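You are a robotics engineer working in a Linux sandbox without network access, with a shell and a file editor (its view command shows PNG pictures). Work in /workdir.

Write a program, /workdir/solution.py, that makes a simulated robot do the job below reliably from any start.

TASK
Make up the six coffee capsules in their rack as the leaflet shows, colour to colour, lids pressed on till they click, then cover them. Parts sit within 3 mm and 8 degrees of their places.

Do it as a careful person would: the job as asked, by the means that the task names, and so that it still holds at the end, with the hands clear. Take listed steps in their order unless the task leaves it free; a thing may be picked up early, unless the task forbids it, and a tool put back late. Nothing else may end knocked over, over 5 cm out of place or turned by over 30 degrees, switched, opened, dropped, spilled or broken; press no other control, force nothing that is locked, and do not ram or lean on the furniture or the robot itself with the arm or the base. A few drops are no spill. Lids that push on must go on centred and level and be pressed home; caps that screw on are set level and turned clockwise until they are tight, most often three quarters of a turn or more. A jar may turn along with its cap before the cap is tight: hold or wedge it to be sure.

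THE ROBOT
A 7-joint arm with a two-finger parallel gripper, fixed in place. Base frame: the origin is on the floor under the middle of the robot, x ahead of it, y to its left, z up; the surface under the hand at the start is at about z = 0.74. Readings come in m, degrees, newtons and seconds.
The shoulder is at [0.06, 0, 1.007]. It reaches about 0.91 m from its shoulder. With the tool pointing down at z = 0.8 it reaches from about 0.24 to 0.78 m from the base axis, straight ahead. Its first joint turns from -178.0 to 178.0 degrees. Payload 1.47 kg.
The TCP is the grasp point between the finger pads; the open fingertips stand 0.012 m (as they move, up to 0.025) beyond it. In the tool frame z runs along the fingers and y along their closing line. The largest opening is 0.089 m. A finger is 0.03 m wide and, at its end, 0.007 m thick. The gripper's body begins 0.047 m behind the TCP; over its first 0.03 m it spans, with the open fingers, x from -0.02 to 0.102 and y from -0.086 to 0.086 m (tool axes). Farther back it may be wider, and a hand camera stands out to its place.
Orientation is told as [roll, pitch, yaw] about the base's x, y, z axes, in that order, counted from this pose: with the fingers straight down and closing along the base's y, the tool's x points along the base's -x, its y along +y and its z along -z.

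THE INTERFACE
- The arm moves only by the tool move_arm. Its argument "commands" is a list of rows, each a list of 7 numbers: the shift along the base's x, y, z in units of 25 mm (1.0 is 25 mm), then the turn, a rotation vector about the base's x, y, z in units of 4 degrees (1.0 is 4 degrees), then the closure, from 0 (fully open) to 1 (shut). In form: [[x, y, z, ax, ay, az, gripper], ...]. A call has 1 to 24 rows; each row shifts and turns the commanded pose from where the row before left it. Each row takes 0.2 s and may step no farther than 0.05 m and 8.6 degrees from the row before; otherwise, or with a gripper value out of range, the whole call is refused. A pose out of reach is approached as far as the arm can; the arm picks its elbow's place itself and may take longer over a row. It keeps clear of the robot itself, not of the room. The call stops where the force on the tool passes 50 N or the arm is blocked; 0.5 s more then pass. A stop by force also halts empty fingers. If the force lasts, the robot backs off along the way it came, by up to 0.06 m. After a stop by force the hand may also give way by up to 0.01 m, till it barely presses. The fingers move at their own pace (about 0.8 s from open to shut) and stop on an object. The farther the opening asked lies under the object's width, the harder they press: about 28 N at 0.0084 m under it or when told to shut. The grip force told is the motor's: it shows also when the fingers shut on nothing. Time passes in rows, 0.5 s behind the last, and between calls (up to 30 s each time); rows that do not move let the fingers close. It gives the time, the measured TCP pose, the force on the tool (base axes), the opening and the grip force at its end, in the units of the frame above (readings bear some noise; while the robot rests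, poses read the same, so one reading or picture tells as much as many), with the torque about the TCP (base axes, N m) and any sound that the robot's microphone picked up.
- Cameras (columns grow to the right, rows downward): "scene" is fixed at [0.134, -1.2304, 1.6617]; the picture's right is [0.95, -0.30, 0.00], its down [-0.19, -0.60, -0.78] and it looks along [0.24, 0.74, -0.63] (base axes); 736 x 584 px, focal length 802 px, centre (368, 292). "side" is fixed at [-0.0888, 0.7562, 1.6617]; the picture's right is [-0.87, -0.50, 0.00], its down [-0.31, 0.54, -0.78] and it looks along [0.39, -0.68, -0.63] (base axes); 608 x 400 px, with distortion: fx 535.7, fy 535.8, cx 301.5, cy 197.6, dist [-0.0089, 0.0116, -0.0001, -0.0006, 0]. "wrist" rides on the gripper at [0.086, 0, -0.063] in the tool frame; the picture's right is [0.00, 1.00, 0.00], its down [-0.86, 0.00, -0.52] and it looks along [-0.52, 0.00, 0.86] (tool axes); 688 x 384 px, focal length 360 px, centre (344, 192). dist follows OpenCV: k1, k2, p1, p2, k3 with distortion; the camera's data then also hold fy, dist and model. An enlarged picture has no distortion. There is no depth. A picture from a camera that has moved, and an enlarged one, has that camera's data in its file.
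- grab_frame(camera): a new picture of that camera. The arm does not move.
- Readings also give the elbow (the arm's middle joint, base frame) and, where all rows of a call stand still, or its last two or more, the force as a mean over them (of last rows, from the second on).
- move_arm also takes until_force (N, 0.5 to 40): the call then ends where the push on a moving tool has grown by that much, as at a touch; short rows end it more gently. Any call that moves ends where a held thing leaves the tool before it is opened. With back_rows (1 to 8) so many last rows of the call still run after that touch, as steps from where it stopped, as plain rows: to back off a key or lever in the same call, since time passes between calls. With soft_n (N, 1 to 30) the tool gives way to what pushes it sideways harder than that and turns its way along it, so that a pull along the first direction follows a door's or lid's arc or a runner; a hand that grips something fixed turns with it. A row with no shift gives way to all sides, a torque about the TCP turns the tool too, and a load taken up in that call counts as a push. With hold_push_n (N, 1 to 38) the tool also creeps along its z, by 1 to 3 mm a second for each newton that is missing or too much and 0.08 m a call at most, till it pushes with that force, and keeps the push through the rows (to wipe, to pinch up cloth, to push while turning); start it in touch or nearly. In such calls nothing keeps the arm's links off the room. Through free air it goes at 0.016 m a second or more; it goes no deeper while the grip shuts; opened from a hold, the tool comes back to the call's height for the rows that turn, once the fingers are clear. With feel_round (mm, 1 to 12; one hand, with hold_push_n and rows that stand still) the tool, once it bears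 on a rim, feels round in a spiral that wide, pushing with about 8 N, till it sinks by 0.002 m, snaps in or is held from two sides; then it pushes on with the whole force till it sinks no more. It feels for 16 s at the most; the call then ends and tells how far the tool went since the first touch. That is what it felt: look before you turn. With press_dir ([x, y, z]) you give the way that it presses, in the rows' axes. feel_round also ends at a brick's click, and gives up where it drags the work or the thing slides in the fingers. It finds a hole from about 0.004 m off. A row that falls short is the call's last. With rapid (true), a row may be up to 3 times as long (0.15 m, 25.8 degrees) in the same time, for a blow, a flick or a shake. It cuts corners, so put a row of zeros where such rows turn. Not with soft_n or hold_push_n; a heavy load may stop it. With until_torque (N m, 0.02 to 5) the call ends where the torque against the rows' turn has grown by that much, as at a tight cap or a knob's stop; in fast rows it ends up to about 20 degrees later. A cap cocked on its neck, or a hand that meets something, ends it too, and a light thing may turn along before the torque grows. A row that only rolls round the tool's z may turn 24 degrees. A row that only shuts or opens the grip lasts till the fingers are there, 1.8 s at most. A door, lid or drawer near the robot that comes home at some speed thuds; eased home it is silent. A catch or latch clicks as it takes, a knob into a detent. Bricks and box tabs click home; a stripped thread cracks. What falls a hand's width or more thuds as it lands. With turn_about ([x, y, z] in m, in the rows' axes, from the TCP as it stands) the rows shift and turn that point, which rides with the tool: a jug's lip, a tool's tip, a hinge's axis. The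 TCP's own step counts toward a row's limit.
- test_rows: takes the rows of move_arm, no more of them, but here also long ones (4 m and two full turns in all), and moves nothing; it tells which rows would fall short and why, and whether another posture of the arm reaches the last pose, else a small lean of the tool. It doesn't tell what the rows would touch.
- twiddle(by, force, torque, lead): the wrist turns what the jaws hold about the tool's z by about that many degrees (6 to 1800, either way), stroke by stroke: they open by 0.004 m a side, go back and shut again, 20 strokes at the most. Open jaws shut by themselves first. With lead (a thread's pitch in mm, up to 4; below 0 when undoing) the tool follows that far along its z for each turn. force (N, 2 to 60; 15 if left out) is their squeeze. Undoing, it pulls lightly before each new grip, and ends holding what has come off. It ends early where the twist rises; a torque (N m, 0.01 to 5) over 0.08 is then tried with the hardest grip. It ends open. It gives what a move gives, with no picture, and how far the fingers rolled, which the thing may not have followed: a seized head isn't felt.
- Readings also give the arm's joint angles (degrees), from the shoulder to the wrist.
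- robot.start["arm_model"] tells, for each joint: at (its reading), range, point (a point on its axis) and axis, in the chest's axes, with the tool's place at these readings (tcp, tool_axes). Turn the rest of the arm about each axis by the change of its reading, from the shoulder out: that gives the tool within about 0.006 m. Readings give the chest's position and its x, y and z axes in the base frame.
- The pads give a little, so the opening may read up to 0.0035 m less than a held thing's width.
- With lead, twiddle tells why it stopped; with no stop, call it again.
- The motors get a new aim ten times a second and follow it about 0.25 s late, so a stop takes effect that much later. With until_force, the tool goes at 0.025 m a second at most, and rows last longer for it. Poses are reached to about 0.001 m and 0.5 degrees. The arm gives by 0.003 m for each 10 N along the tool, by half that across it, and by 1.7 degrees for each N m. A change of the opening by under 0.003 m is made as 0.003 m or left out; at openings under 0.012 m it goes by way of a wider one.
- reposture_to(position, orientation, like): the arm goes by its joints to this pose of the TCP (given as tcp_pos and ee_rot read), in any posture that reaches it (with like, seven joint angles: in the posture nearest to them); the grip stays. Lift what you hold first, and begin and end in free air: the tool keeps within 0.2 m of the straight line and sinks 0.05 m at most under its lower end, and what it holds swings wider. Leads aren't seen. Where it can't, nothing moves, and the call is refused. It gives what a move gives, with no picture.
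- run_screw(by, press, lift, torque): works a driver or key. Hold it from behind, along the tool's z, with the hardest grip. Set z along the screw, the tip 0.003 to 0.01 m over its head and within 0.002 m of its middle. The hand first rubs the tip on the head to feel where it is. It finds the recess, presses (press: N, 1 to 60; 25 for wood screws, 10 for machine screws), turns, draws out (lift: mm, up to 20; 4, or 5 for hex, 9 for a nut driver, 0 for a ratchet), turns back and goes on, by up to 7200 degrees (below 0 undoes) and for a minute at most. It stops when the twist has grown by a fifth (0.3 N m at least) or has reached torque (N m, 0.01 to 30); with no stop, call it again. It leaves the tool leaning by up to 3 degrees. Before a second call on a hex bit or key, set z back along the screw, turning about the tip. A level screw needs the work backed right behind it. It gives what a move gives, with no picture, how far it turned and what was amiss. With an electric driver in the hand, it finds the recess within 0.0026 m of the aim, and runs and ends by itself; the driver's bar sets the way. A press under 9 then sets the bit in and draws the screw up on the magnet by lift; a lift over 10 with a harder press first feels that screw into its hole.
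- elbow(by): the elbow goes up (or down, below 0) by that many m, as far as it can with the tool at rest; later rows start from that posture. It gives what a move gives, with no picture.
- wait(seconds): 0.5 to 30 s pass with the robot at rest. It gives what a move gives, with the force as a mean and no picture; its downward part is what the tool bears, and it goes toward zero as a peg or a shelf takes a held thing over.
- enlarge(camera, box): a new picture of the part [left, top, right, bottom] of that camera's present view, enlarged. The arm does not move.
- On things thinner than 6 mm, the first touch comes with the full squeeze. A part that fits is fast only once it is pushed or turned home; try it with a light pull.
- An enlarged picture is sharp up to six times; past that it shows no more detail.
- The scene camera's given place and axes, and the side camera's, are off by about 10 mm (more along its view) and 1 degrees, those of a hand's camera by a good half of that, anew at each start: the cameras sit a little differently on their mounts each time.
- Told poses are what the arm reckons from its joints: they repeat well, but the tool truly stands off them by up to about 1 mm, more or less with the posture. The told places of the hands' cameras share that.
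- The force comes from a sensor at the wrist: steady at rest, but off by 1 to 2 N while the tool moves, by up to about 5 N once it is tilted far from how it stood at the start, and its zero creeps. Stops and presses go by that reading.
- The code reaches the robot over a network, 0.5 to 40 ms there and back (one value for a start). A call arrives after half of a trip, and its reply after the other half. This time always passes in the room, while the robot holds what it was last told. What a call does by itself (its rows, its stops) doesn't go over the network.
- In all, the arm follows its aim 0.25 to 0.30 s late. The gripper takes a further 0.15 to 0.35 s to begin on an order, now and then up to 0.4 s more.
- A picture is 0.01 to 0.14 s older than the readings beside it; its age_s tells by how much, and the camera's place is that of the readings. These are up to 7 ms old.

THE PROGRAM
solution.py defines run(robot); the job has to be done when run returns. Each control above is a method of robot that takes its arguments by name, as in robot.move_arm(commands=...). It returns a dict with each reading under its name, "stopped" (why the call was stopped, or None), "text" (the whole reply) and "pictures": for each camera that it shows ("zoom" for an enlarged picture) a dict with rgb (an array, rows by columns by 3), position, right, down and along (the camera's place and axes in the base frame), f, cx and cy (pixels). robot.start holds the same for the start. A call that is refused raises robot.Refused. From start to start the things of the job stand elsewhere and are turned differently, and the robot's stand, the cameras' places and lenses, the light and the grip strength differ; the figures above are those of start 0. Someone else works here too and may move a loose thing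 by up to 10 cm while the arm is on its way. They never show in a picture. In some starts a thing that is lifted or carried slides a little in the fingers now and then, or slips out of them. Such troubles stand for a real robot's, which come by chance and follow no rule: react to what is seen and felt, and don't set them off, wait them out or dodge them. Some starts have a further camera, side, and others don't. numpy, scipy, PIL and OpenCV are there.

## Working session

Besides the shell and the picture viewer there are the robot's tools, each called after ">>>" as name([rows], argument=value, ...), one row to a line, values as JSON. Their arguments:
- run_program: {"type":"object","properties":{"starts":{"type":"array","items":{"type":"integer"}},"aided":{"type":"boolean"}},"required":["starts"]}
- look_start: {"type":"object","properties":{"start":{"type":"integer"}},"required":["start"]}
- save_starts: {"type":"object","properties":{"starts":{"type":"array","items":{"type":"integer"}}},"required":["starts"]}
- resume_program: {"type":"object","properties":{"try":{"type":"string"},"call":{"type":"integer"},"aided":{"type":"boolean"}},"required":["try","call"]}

Start 0 reads:
t: 0.0
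tcp_pos: [0.2585, -0.2653, 1.0157]
ee_rot: [-0.1, 0.0, 0.0]
wrist_force: [0.0, 0.0, 0.0]
ft_torque: [0.0, 0.0, 0.0]
finger_gap: 0.0889
finger_force: 0.2
joint angles: [-52.7, -28.8, -0.4, 135.9, -0.3, 72.8, 127.0]
elbow: [0.002, 0.0749, 1.289]
chest position: [-0.0001, 0.0001, 1.0071]
chest axes: [[1.0, 0.0, 0.0], [0.0, 1.0, 0.0], [0.0, 0.0, 1.0]]
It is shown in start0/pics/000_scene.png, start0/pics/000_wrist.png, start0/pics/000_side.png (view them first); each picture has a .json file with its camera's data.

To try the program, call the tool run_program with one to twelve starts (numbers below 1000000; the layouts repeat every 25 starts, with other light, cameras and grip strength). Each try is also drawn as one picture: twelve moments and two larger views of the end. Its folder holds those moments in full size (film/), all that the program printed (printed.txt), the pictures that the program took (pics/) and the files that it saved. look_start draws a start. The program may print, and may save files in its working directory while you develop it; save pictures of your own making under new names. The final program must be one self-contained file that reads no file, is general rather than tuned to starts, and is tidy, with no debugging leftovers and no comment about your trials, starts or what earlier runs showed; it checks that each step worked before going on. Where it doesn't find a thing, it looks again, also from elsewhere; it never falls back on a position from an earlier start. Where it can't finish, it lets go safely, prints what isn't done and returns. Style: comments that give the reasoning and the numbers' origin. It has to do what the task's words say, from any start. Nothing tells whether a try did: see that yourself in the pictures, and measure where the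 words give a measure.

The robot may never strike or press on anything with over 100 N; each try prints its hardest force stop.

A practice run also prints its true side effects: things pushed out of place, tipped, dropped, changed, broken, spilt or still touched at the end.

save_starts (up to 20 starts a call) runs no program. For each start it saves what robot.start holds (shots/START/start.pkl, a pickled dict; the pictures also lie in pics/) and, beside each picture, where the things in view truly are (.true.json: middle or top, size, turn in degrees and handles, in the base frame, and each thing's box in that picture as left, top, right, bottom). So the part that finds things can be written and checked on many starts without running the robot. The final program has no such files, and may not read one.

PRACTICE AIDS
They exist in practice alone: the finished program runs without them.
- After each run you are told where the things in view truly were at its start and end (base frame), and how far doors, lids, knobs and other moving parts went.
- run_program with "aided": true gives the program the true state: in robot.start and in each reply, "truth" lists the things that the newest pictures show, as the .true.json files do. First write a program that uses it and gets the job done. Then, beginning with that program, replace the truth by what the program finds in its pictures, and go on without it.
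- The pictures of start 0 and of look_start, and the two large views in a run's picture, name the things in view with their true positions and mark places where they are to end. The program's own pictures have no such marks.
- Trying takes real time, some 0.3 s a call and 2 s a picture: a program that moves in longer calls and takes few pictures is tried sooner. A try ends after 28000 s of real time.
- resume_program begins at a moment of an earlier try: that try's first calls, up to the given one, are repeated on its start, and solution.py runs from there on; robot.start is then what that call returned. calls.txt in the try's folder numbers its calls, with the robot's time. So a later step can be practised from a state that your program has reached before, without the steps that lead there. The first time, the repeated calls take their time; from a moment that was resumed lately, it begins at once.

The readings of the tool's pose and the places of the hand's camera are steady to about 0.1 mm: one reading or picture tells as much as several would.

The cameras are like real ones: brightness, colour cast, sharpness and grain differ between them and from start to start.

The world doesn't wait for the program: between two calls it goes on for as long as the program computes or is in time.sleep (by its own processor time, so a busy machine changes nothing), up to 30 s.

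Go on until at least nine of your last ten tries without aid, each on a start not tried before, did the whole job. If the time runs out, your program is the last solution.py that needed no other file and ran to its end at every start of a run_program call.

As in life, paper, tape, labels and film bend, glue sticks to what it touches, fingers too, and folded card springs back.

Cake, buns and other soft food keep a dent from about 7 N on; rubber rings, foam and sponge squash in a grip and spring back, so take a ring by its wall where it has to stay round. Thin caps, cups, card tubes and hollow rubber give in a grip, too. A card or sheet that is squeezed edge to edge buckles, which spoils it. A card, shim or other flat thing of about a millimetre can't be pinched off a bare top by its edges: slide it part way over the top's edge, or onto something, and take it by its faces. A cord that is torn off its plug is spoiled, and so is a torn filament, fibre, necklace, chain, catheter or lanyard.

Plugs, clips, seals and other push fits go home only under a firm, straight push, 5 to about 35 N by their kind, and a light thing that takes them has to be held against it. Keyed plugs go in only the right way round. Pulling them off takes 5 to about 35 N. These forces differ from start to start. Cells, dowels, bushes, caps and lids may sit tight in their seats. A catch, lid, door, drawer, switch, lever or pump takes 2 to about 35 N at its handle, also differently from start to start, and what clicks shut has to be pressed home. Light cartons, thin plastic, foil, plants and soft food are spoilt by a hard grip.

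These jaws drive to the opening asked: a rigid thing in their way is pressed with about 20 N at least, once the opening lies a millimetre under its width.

```bash
cd /workdir; ls -laR . | head -50; cat start0/pics/*.json; nproc; python3 -c "import cv2, scipy, numpy; print(cv2.__version__, scipy.__version__, numpy.__version__)"
```

```text
.:
total 16
drwxr-xr-x  4 agent agent 4096 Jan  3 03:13 .
drwxr-xr-x 22 root  root  4096 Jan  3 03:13 ..
drwxr-xr-x  2 agent agent 4096 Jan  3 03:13 pics
drwxr-xr-x  3 agent agent 4096 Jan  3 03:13 start0

./pics:
total 8
drwxr-xr-x 2 agent agent 4096 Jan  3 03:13 .
drwxr-xr-x 4 agent agent 4096 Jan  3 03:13 ..

./start0:
total 12
drwxr-xr-x 3 agent agent 4096 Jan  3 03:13 .
drwxr-xr-x 4 agent agent 4096 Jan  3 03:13 ..
drwxr-xr-x 2 agent agent 4096 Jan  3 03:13 pics

./start0/pics:
total 1264
drwxr-xr-x 2 agent agent   4096 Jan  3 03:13 .
drwxr-xr-x 3 agent agent   4096 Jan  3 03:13 ..
-rw-r--r-- 1 agent agent    197 Jan  1  1970 000_scene.json
-rw-r--r-- 1 agent agent 565080 Jan  1  1970 000_scene.png
-rw-r--r-- 1 agent agent    279 Jan  1  1970 000_side.json
-rw-r--r-- 1 agent agent 365958 Jan  1  1970 000_side.png
-rw-r--r-- 1 agent agent    198 Jan  1  1970 000_wrist.json
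-rw-r--r-- 1 agent agent 337033 Jan  1  1970 000_wrist.png
{"position": [0.134, -1.2304, 1.6617], "right": [0.9531, -0.3026, 0.0], "down": [-0.1898, -0.5977, -0.779], "along": [0.2357, 0.7424, -0.6271], "f": 802.3, "cx": 368.0, "cy": 292.0, "age_s": 0.043}{"position": [-0.0888, 0.7562, 1.6617], "right": [-0.8675, -0.4975, 0.0], "down": [-0.3112, 0.5427, -0.7801], "along": [0.3881, -0.6767, -0.6256], "f": 535.7, "cx": 301.5, "cy": 197.6, "fy": 535.8, "dist": [-0.0089, 0.0116, -0.0001, -0.0006, 0], "model": "radial", "age_s": 0.04}{"position": [0.1732, -0.2666, 1.0791], "right": [-0.0002, 1.0, -0.0025], "down": [0.8551, 0.0015, 0.5185], "along": [0.5185, -0.0021, -0.8551], "f": 360.3, "cx": 344.0, "cy": 192.0, "age_s": 0.048}2
4.12.0 1.16.1 2.3.5
```

View /workdir/start0/pics/000_scene.png

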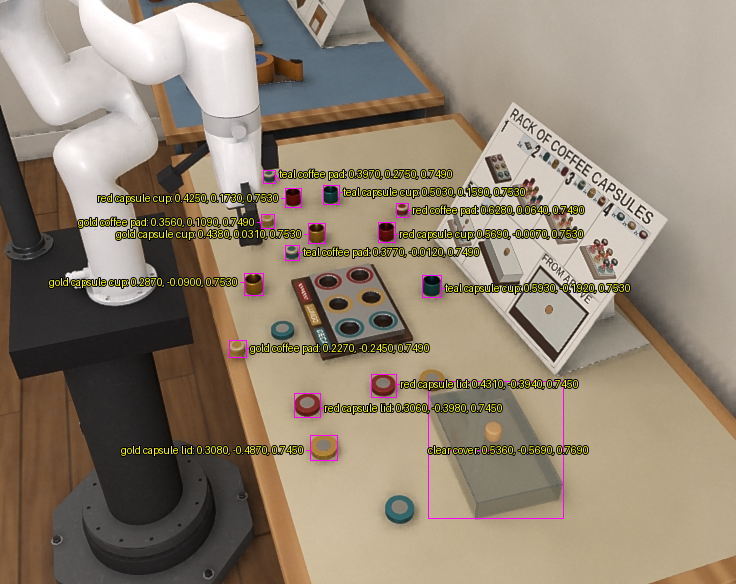

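View /workdir/start0/pics/000_wrist.png

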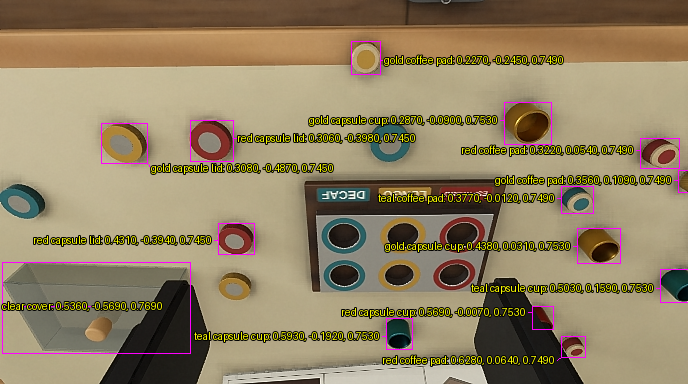

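View /workdir/start0/pics/000_side.png

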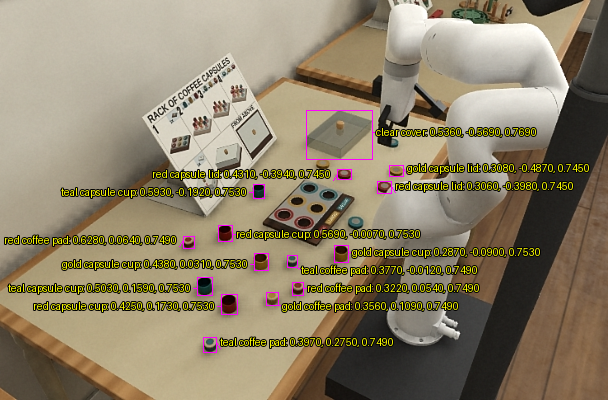

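>>> save_starts(starts=[0,1,2,3,4,5,6,7,8,9,10,11])

```text
shots/0: start.pkl, pics/000_scene.true.json, pics/000_wrist.true.json, pics/000_side.true.json
shots/1: start.pkl, pics/000_scene.true.json, pics/000_wrist.true.json, pics/000_side.true.json
shots/2: start.pkl, pics/000_scene.true.json, pics/000_wrist.true.json, pics/000_side.true.json
shots/3: start.pkl, pics/000_scene.true.json, pics/000_wrist.true.json, pics/000_side.true.json
shots/4: start.pkl, pics/000_scene.true.json, pics/000_wrist.true.json, pics/000_side.true.json
shots/5: start.pkl, pics/000_scene.true.json, pics/000_wrist.true.json, pics/000_side.true.json
shots/6: start.pkl, pics/000_scene.true.json, pics/000_wrist.true.json, pics/000_side.true.json
shots/7: start.pkl, pics/000_scene.true.json, pics/000_wrist.true.json, pics/000_side.true.json
shots/8: start.pkl, pics/000_scene.true.json, pics/000_wrist.true.json, pics/000_side.true.json
shots/9: start.pkl, pics/000_scene.true.json, pics/000_wrist.true.json, pics/000_side.true.json
shots/10: start.pkl, pics/000_scene.true.json, pics/000_wrist.true.json, pics/000_side.true.json
shots/11: start.pkl, pics/000_scene.true.json, pics/000_wrist.true.json, pics/000_side.true.json
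```

```bash
cd /workdir; ls -R shots | head -40; cat shots/0/pics/*scene.true.json
```

```text
shots:
0
1
10
11
2
3
4
5
6
7
8
9

shots/0:
pics
start.pkl

shots/0/pics:
000_scene.json
000_scene.png
000_scene.true.json
000_side.json
000_side.png
000_side.true.json
000_wrist.json
000_wrist.png
000_wrist.true.json

shots/1:
pics
start.pkl

shots/1/pics:
000_scene.json
000_scene.png
000_scene.true.json
000_side.json
000_side.png
000_side.true.json
{"time_s": 0.0, "things": [{"name": "red capsule cup", "centre": [0.425, 0.173, 0.753], "size": [0.033, 0.033, 0.026], "yaw": 86.0, "tilt": 0, "foot_top_z": [0.74, 0.766], "box": [285, 188, 301, 207]}, {"name": "red coffee pad", "centre": [0.322, 0.054, 0.749], "size": [0.025, 0.025, 0.019], "yaw": 12.0, "tilt": 0, "foot_top_z": [0.74, 0.759]}, {"name": "red capsule cup", "centre": [0.569, -0.007, 0.753], "size": [0.033, 0.033, 0.026], "yaw": 32.0, "tilt": 0, "foot_top_z": [0.74, 0.766], "box": [378, 222, 395, 242]}, {"name": "red coffee pad", "centre": [0.628, 0.064, 0.749], "size": [0.025, 0.025, 0.019], "yaw": -147.0, "tilt": 0, "foot_top_z": [0.74, 0.759], "box": [396, 203, 408, 217]}, {"name": "gold capsule cup", "centre": [0.438, 0.031, 0.753], "size": [0.033, 0.033, 0.026], "yaw": -86.0, "tilt": 0, "foot_top_z": [0.74, 0.766], "box": [308, 223, 325, 243]}, {"name": "gold coffee pad", "centre": [0.227, -0.245, 0.749], "size": [0.025, 0.025, 0.019], "yaw": 164.0, "tilt": 0, "foot_top_z": [0.74, 0.759], "box": [229, 340, 246, 357]}, {"name": "gold capsule cup", "centre": [0.287, -0.09, 0.753], "size": [0.033, 0.033, 0.026], "yaw": -67.0, "tilt": 0, "foot_top_z": [0.74, 0.766], "box": [244, 273, 263, 295]}, {"name": "gold coffee pad", "centre": [0.356, 0.109, 0.749], "size": [0.025, 0.025, 0.019], "yaw": -95.0, "tilt": 0, "foot_top_z":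 [0.74, 0.759], "box": [261, 214, 274, 228]}, {"name": "teal capsule cup", "centre": [0.503, 0.159, 0.753], "size": [0.033, 0.033, 0.026], "yaw": -46.0, "tilt": 0, "foot_top_z": [0.74, 0.766], "box": [323, 185, 339, 204]}, {"name": "teal coffee pad", "centre": [0.397, 0.275, 0.749], "size": [0.025, 0.025, 0.019], "yaw": -163.0, "tilt": 0, "foot_top_z": [0.74, 0.759], "box": [263, 170, 275, 183]}, {"name": "teal capsule cup", "centre": [0.593, -0.192, 0.753], "size": [0.033, 0.033, 0.026], "yaw": 50.0, "tilt": 0, "foot_top_z": [0.74, 0.766], "box": [422, 275, 441, 297]}, {"name": "teal coffee pad", "centre": [0.377, -0.012, 0.749], "size": [0.025, 0.025, 0.019], "yaw": -59.0, "tilt": 0, "foot_top_z": [0.74, 0.759], "box": [285, 245, 299, 260]}, {"name": "clear cover", "centre": [0.536, -0.569, 0.769], "size": [0.201, 0.125, 0.058], "yaw": 87.0, "tilt": 0, "foot_top_z": [0.74, 0.798], "box": [428, 381, 563, 518]}, {"name": "red capsule lid", "centre": [0.431, -0.394, 0.745], "size": [0.04, 0.04, 0.01], "yaw": 23.0, "tilt": 0, "foot_top_z": [0.74, 0.75], "box": [371, 374, 396, 397]}, {"name": "red capsule lid", "centre": [0.306, -0.398, 0.745], "size": [0.04, 0.04, 0.01], "yaw": 90.0, "tilt": 0, "foot_top_z": [0.74, 0.75], "box": [294, 393, 320, 417]}, {"name": "gold capsule lid", "centre": [0.308, -0.487, 0.745], "size": [0.04, 0.04, 0.01], "yaw": -178.0, "tilt": 0, "foot_top_z": [0.74, 0.75], "box": [310, 435, 337, 460]}]}
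```

```bash
cd /workdir; python3 - <<'E'
import pickle, json
s=pickle.load(open('shots/0/start.pkl','rb'))
for k,v in s.items():
    if k=='pictures':
        for c,p in v.items(): print(c,{a:(b.shape if a=='rgb' else b) for a,b in p.items()})
    else: print(k,repr(v)[:3000])
import glob
for st in range(12):
    names={}
    for f in glob.glob(f'shots/{st}/pics/*.true.json'):
        d=json.load(open(f))
        for t in d['things']:
            names[(t['name'],tuple(t['centre']))]=t
    print(st,len(names), [k for k in d if k!='things'])
    if st<3:
        for k,t in sorted(names.items()): print('   ',{a:b for a,b in t.items() if a!='box'})
E
python3 - <<'E'
from PIL import Image
ims=[Image.open(f'/workdir/shots/{i}/pics/000_scene.png') for i in range(12)]
print([i.size for i in ims])
for j in range(2):
    W=Image.new('RGB',(736*3,584*2))
    for k in range(6): W.paste(ims[j*6+k],((k%3)*736,(k//3)*584))
    W.save(f'/tmp/m{j}.png')
E
```

```text
stopped None
text 't: 0.0\ntcp_pos: [0.2585, -0.2653, 1.0157]\nee_rot: [-0.1, 0.0, 0.0]\nwrist_force: [0.0, 0.0, 0.0]\nft_torque: [0.0, 0.0, 0.0]\nfinger_gap: 0.0889\nfinger_force: 0.2\njoint angles: [-52.7, -28.8, -0.4, 135.9, -0.3, 72.8, 127.0]\nelbow: [0.002, 0.0749, 1.289]\nchest position: [-0.0001, 0.0001, 1.0071]\nchest axes: [[1.0, 0.0, 0.0], [0.0, 1.0, 0.0], [0.0, 0.0, 1.0]]'
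t 0.0
tcp_pos [0.2585, -0.2653, 1.0157]
ee_rot [-0.1, 0.0, 0.0]
wrist_force [0.0, 0.0, 0.0]
ft_torque [0.0, 0.0, 0.0]
finger_gap 0.0889
finger_force 0.2
joint angles [-52.7, -28.8, -0.4, 135.9, -0.3, 72.8, 127.0]
elbow [0.002, 0.0749, 1.289]
chest position [-0.0001, 0.0001, 1.0071]
chest axes [[1.0, 0.0, 0.0], [0.0, 1.0, 0.0], [0.0, 0.0, 1.0]]
scene {'position': array([ 0.134 , -1.2304,  1.6617]), 'right': array([ 0.9531, -0.3026,  0.    ]), 'down': array([-0.1898, -0.5977, -0.779 ]), 'along': array([ 0.2357,  0.7424, -0.6271]), 'f': 802.3, 'cx': 368.0, 'cy': 292.0, 'age_s': 0.043, 'rgb': (584, 736, 3)}
wrist {'position': array([ 0.1732, -0.2666,  1.0791]), 'right': array([-2.0e-04,  1.0e+00, -2.5e-03]), 'down': array([0.8551, 0.0015, 0.5185]), 'along': array([ 0.5185, -0.0021, -0.8551]), 'f': 360.3, 'cx': 344.0, 'cy': 192.0, 'age_s': 0.048, 'rgb': (384, 688, 3)}
side {'position': array([-0.0888,  0.7562,  1.6617]), 'right': array([-0.8675, -0.4975,  0.    ]), 'down': array([-0.3112,  0.5427, -0.7801]), 'along': array([ 0.3881, -0.6767, -0.6256]), 'f': 535.7, 'cx': 301.5, 'cy': 197.6, 'fy': 535.8, 'dist': array([-0.0089,  0.0116, -0.0001, -0.0006,  0.    ]), 'model': 'radial', 'age_s': 0.04, 'rgb': (400, 608, 3)}
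arm_model {'at': [-52.69, -28.8, -0.39, 135.94, -0.27, 72.75, 127.03], 'range': [[-175.0, 175.0], [-116.0, 118.0], [-175.0, 175.0], [-3.0, 181.0], [-175.0, 175.0], [-95.0, 178.0], [-175.0, 175.0]], 'point': [[0.06, 0.0, 0.0], [0.06, 0.0, 0.0], [-0.0255, 0.1123, 0.2568], [0.0021, 0.0754, 0.2821], [0.2127, -0.2043, 0.2552], [0.2127, -0.2043, 0.2552], [0.2585, -0.2651, 0.1583]], 'axis': [[0.0, 0.0, 1.0], [0.7954, 0.6062, 0.0], [-0.292, 0.3831, 0.8763], [0.799, 0.6013, 0.0033], [0.5754, -0.7629, -0.2947], [0.7982, 0.6024, -0.0011], [0.0002, -0.0021, -1.0]], 'slides': [False, False, False, False, False, False, False], 'tcp': [0.2585, -0.2654, 0.0085], 'tool_axes': [[-1.0, -0.0003, -0.0002], [-0.0003, 1.0, -0.0021], [0.0002, -0.0021, -1.0]]}
0 16 ['time_s']
    {'name': 'clear cover', 'centre': [0.536, -0.569, 0.769], 'size': [0.201, 0.125, 0.058], 'yaw': 87.0, 'tilt': 0, 'foot_top_z': [0.74, 0.798]}
    {'name': 'gold capsule cup', 'centre': [0.287, -0.09, 0.753], 'size': [0.033, 0.033, 0.026], 'yaw': -67.0, 'tilt': 0, 'foot_top_z': [0.74, 0.766]}
    {'name': 'gold capsule cup', 'centre': [0.438, 0.031, 0.753], 'size': [0.033, 0.033, 0.026], 'yaw': -86.0, 'tilt': 0, 'foot_top_z': [0.74, 0.766]}
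    {'name': 'gold capsule lid', 'centre': [0.308, -0.487, 0.745], 'size': [0.04, 0.04, 0.01], 'yaw': -178.0, 'tilt': 0, 'foot_top_z': [0.74, 0.75]}
    {'name': 'gold coffee pad', 'centre': [0.227, -0.245, 0.749], 'size': [0.025, 0.025, 0.019], 'yaw': 164.0, 'tilt': 0, 'foot_top_z': [0.74, 0.759]}
    {'name': 'gold coffee pad', 'centre': [0.356, 0.109, 0.749], 'size': [0.025, 0.025, 0.019], 'yaw': -95.0, 'tilt': 0, 'foot_top_z': [0.74, 0.759]}
    {'name': 'red capsule cup', 'centre': [0.425, 0.173, 0.753], 'size': [0.033, 0.033, 0.026], 'yaw': 86.0, 'tilt': 0, 'foot_top_z': [0.74, 0.766]}
    {'name': 'red capsule cup', 'centre': [0.569, -0.007, 0.753], 'size': [0.033, 0.033, 0.026], 'yaw': 32.0, 'tilt': 0, 'foot_top_z': [0.74, 0.766]}
    {'name': 'red capsule lid', 'centre': [0.306, -0.398, 0.745], 'size': [0.04, 0.04, 0.01], 'yaw': 90.0, 'tilt': 0, 'foot_top_z': [0.74, 0.75]}
    {'name': 'red capsule lid', 'centre': [0.431, -0.394, 0.745], 'size': [0.04, 0.04, 0.01], 'yaw': 23.0, 'tilt': 0, 'foot_top_z': [0.74, 0.75]}
    {'name': 'red coffee pad', 'centre': [0.322, 0.054, 0.749], 'size': [0.025, 0.025, 0.019], 'yaw': 12.0, 'tilt': 0, 'foot_top_z': [0.74, 0.759]}
    {'name': 'red coffee pad', 'centre': [0.628, 0.064, 0.749], 'size': [0.025, 0.025, 0.019], 'yaw': -147.0, 'tilt': 0, 'foot_top_z': [0.74, 0.759]}
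    {'name': 'teal capsule cup', 'centre': [0.503, 0.159, 0.753], 'size': [0.033, 0.033, 0.026], 'yaw': -46.0, 'tilt': 0, 'foot_top_z': [0.74, 0.766]}
    {'name': 'teal capsule cup', 'centre': [0.593, -0.192, 0.753], 'size': [0.033, 0.033, 0.026], 'yaw': 50.0, 'tilt': 0, 'foot_top_z': [0.74, 0.766]}
    {'name': 'teal coffee pad', 'centre': [0.377, -0.012, 0.749], 'size': [0.025, 0.025, 0.019], 'yaw': -59.0, 'tilt': 0, 'foot_top_z': [0.74, 0.759]}
    {'name': 'teal coffee pad', 'centre': [0.397, 0.275, 0.749], 'size': [0.025, 0.025, 0.019], 'yaw': -163.0, 'tilt': 0, 'foot_top_z': [0.74, 0.759]}
1 16 ['time_s']
    {'name': 'clear cover', 'centre': [0.537, -0.283, 0.769], 'size': [0.201, 0.125, 0.058], 'yaw': 179.0, 'tilt': 0, 'foot_top_z': [0.74, 0.798]}
    {'name': 'gold capsule cup', 'centre': [0.321, 0.196, 0.753], 'size': [0.033, 0.033, 0.026], 'yaw': 31.0, 'tilt': 0, 'foot_top_z': [0.74, 0.766]}
    {'name': 'gold capsule cup', 'centre': [0.423, 0.155, 0.753], 'size': [0.033, 0.033, 0.026], 'yaw': 134.0, 'tilt': 0, 'foot_top_z': [0.74, 0.766]}
    {'name': 'gold capsule lid', 'centre': [0.375, -0.311, 0.745], 'size': [0.04, 0.04, 0.01], 'yaw': 89.0, 'tilt': 0, 'foot_top_z': [0.74, 0.75]}
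    {'name': 'gold coffee pad', 'centre': [0.326, 0.426, 0.749], 'size': [0.025, 0.025, 0.019], 'yaw': 52.0, 'tilt': 0, 'foot_top_z': [0.74, 0.759]}
    {'name': 'gold coffee pad', 'centre': [0.527, 0.175, 0.749], 'size': [0.025, 0.025, 0.019], 'yaw': -168.0, 'tilt': 0, 'foot_top_z': [0.74, 0.759]}
    {'name': 'red capsule cup', 'centre': [0.36, 0.279, 0.753], 'size': [0.033, 0.033, 0.026], 'yaw': 36.0, 'tilt': 0, 'foot_top_z': [0.74, 0.766]}
    {'name': 'red capsule cup', 'centre': [0.565, 0.23, 0.753], 'size': [0.033, 0.033, 0.026], 'yaw': 74.0, 'tilt': 0, 'foot_top_z': [0.74, 0.766]}
    {'name': 'red capsule lid', 'centre': [0.305, -0.113, 0.745], 'size': [0.04, 0.04, 0.01], 'yaw': -89.0, 'tilt': 0, 'foot_top_z': [0.74, 0.75]}
    {'name': 'red capsule lid', 'centre': [0.394, -0.451, 0.745], 'size': [0.04, 0.04, 0.01], 'yaw': 83.0, 'tilt': 0, 'foot_top_z': [0.74, 0.75]}
    {'name': 'red coffee pad', 'centre': [0.274, -0.027, 0.749], 'size': [0.025, 0.025, 0.019], 'yaw': 11.0, 'tilt': 0, 'foot_top_z': [0.74, 0.759]}
    {'name': 'red coffee pad', 'centre': [0.462, 0.367, 0.749], 'size': [0.025, 0.025, 0.019], 'yaw': 4.0, 'tilt': 0, 'foot_top_z': [0.74, 0.759]}
    {'name': 'teal capsule cup', 'centre': [0.249, 0.22, 0.753], 'size': [0.033, 0.033, 0.026], 'yaw': 59.0, 'tilt': 0, 'foot_top_z': [0.74, 0.766]}
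    {'name': 'teal capsule cup', 'centre': [0.514, 0.369, 0.753], 'size': [0.033, 0.033, 0.026], 'yaw': -106.0, 'tilt': 0, 'foot_top_z': [0.74, 0.766]}
    {'name': 'teal coffee pad', 'centre': [0.294, 0.077, 0.749], 'size': [0.025, 0.025, 0.019], 'yaw': 153.0, 'tilt': 0, 'foot_top_z': [0.74, 0.759]}
    {'name': 'teal coffee pad', 'centre': [0.565, -0.036, 0.749], 'size': [0.025, 0.025, 0.019], 'yaw': 67.0, 'tilt': 0, 'foot_top_z': [0.74, 0.759]}
2 16 ['time_s']
    {'name': 'clear cover', 'centre': [0.7, -0.476, 0.769], 'size': [0.201, 0.125, 0.058], 'yaw': 76.0, 'tilt': 0, 'foot_top_z': [0.74, 0.798]}
    {'name': 'gold capsule cup', 'centre': [0.453, 0.038, 0.753], 'size': [0.033, 0.033, 0.026], 'yaw': 166.0, 'tilt': 0, 'foot_top_z': [0.74, 0.766]}
    {'name': 'gold capsule cup', 'centre': [0.487, 0.22, 0.753], 'size': [0.033, 0.033, 0.026], 'yaw': 5.0, 'tilt': 0, 'foot_top_z': [0.74, 0.766]}
    {'name': 'gold capsule lid', 'centre': [0.399, -0.634, 0.745], 'size': [0.04, 0.04, 0.01], 'yaw': 93.0, 'tilt': 0, 'foot_top_z': [0.74, 0.75]}
    {'name': 'gold coffee pad', 'centre': [0.474, -0.357, 0.749], 'size': [0.025, 0.025, 0.019], 'yaw': -16.0, 'tilt': 0, 'foot_top_z': [0.74, 0.759]}
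    {'name': 'gold coffee pad', 'centre': [0.582, 0.15, 0.749], 'size': [0.025, 0.025, 0.019], 'yaw': 97.0, 'tilt': 0, 'foot_top_z': [0.74, 0.759]}
    {'name': 'red capsule cup', 'centre': [0.319, -0.065, 0.753], 'size': [0.033, 0.033, 0.026], 'yaw': -180.0, 'tilt': 0, 'foot_top_z': [0.74, 0.766]}
    {'name': 'red capsule cup', 'centre': [0.506, 0.156, 0.753], 'size': [0.033, 0.033, 0.026], 'yaw': 82.0, 'tilt': 0, 'foot_top_z': [0.74, 0.766]}
    {'name': 'red capsule lid', 'centre': [0.349, -0.398, 0.745], 'size': [0.04, 0.04, 0.01], 'yaw': -133.0, 'tilt': 0, 'foot_top_z': [0.74, 0.75]}
    {'name': 'red capsule lid', 'centre': [0.354, -0.545, 0.745], 'size': [0.04, 0.04, 0.01], 'yaw': 161.0, 'tilt': 0, 'foot_top_z': [0.74, 0.75]}
    {'name': 'red coffee pad', 'centre': [0.303, 0.218, 0.749], 'size': [0.025, 0.025, 0.019], 'yaw': 61.0, 'tilt': 0, 'foot_top_z': [0.74, 0.759]}
    {'name': 'red coffee pad', 'centre': [0.672, 0.203, 0.749], 'size': [0.025, 0.025, 0.019], 'yaw': 9.0, 'tilt': 0, 'foot_top_z': [0.74, 0.759]}
    {'name': 'teal capsule cup', 'centre': [0.509, -0.011, 0.753], 'size': [0.033, 0.033, 0.026], 'yaw': 98.0, 'tilt': 0, 'foot_top_z': [0.74, 0.766]}
    {'name': 'teal capsule cup', 'centre': [0.553, 0.057, 0.753], 'size': [0.033, 0.033, 0.026], 'yaw': -69.0, 'tilt': 0, 'foot_top_z': [0.74, 0.766]}
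    {'name': 'teal coffee pad', 'centre': [0.37, -0.179, 0.749], 'size': [0.025, 0.025, 0.019], 'yaw': -139.0, 'tilt': 0, 'foot_top_z': [0.74, 0.759]}
    {'name': 'teal coffee pad', 'centre': [0.376, 0.0, 0.749], 'size': [0.025, 0.025, 0.019], 'yaw': -125.0, 'tilt': 0, 'foot_top_z': [0.74, 0.759]}
3 16 ['time_s']
4 16 ['time_s']
5 16 ['time_s']
6 16 ['time_s']
7 16 ['time_s']
8 16 ['time_s']
9 16 ['time_s']
10 16 ['time_s']
11 16 ['time_s']
[(736, 584), (736, 584), (736, 584), (736, 584), (736, 584), (736, 584), (736, 584), (736, 584), (736, 584), (736, 584), (736, 584), (736, 584)]
```

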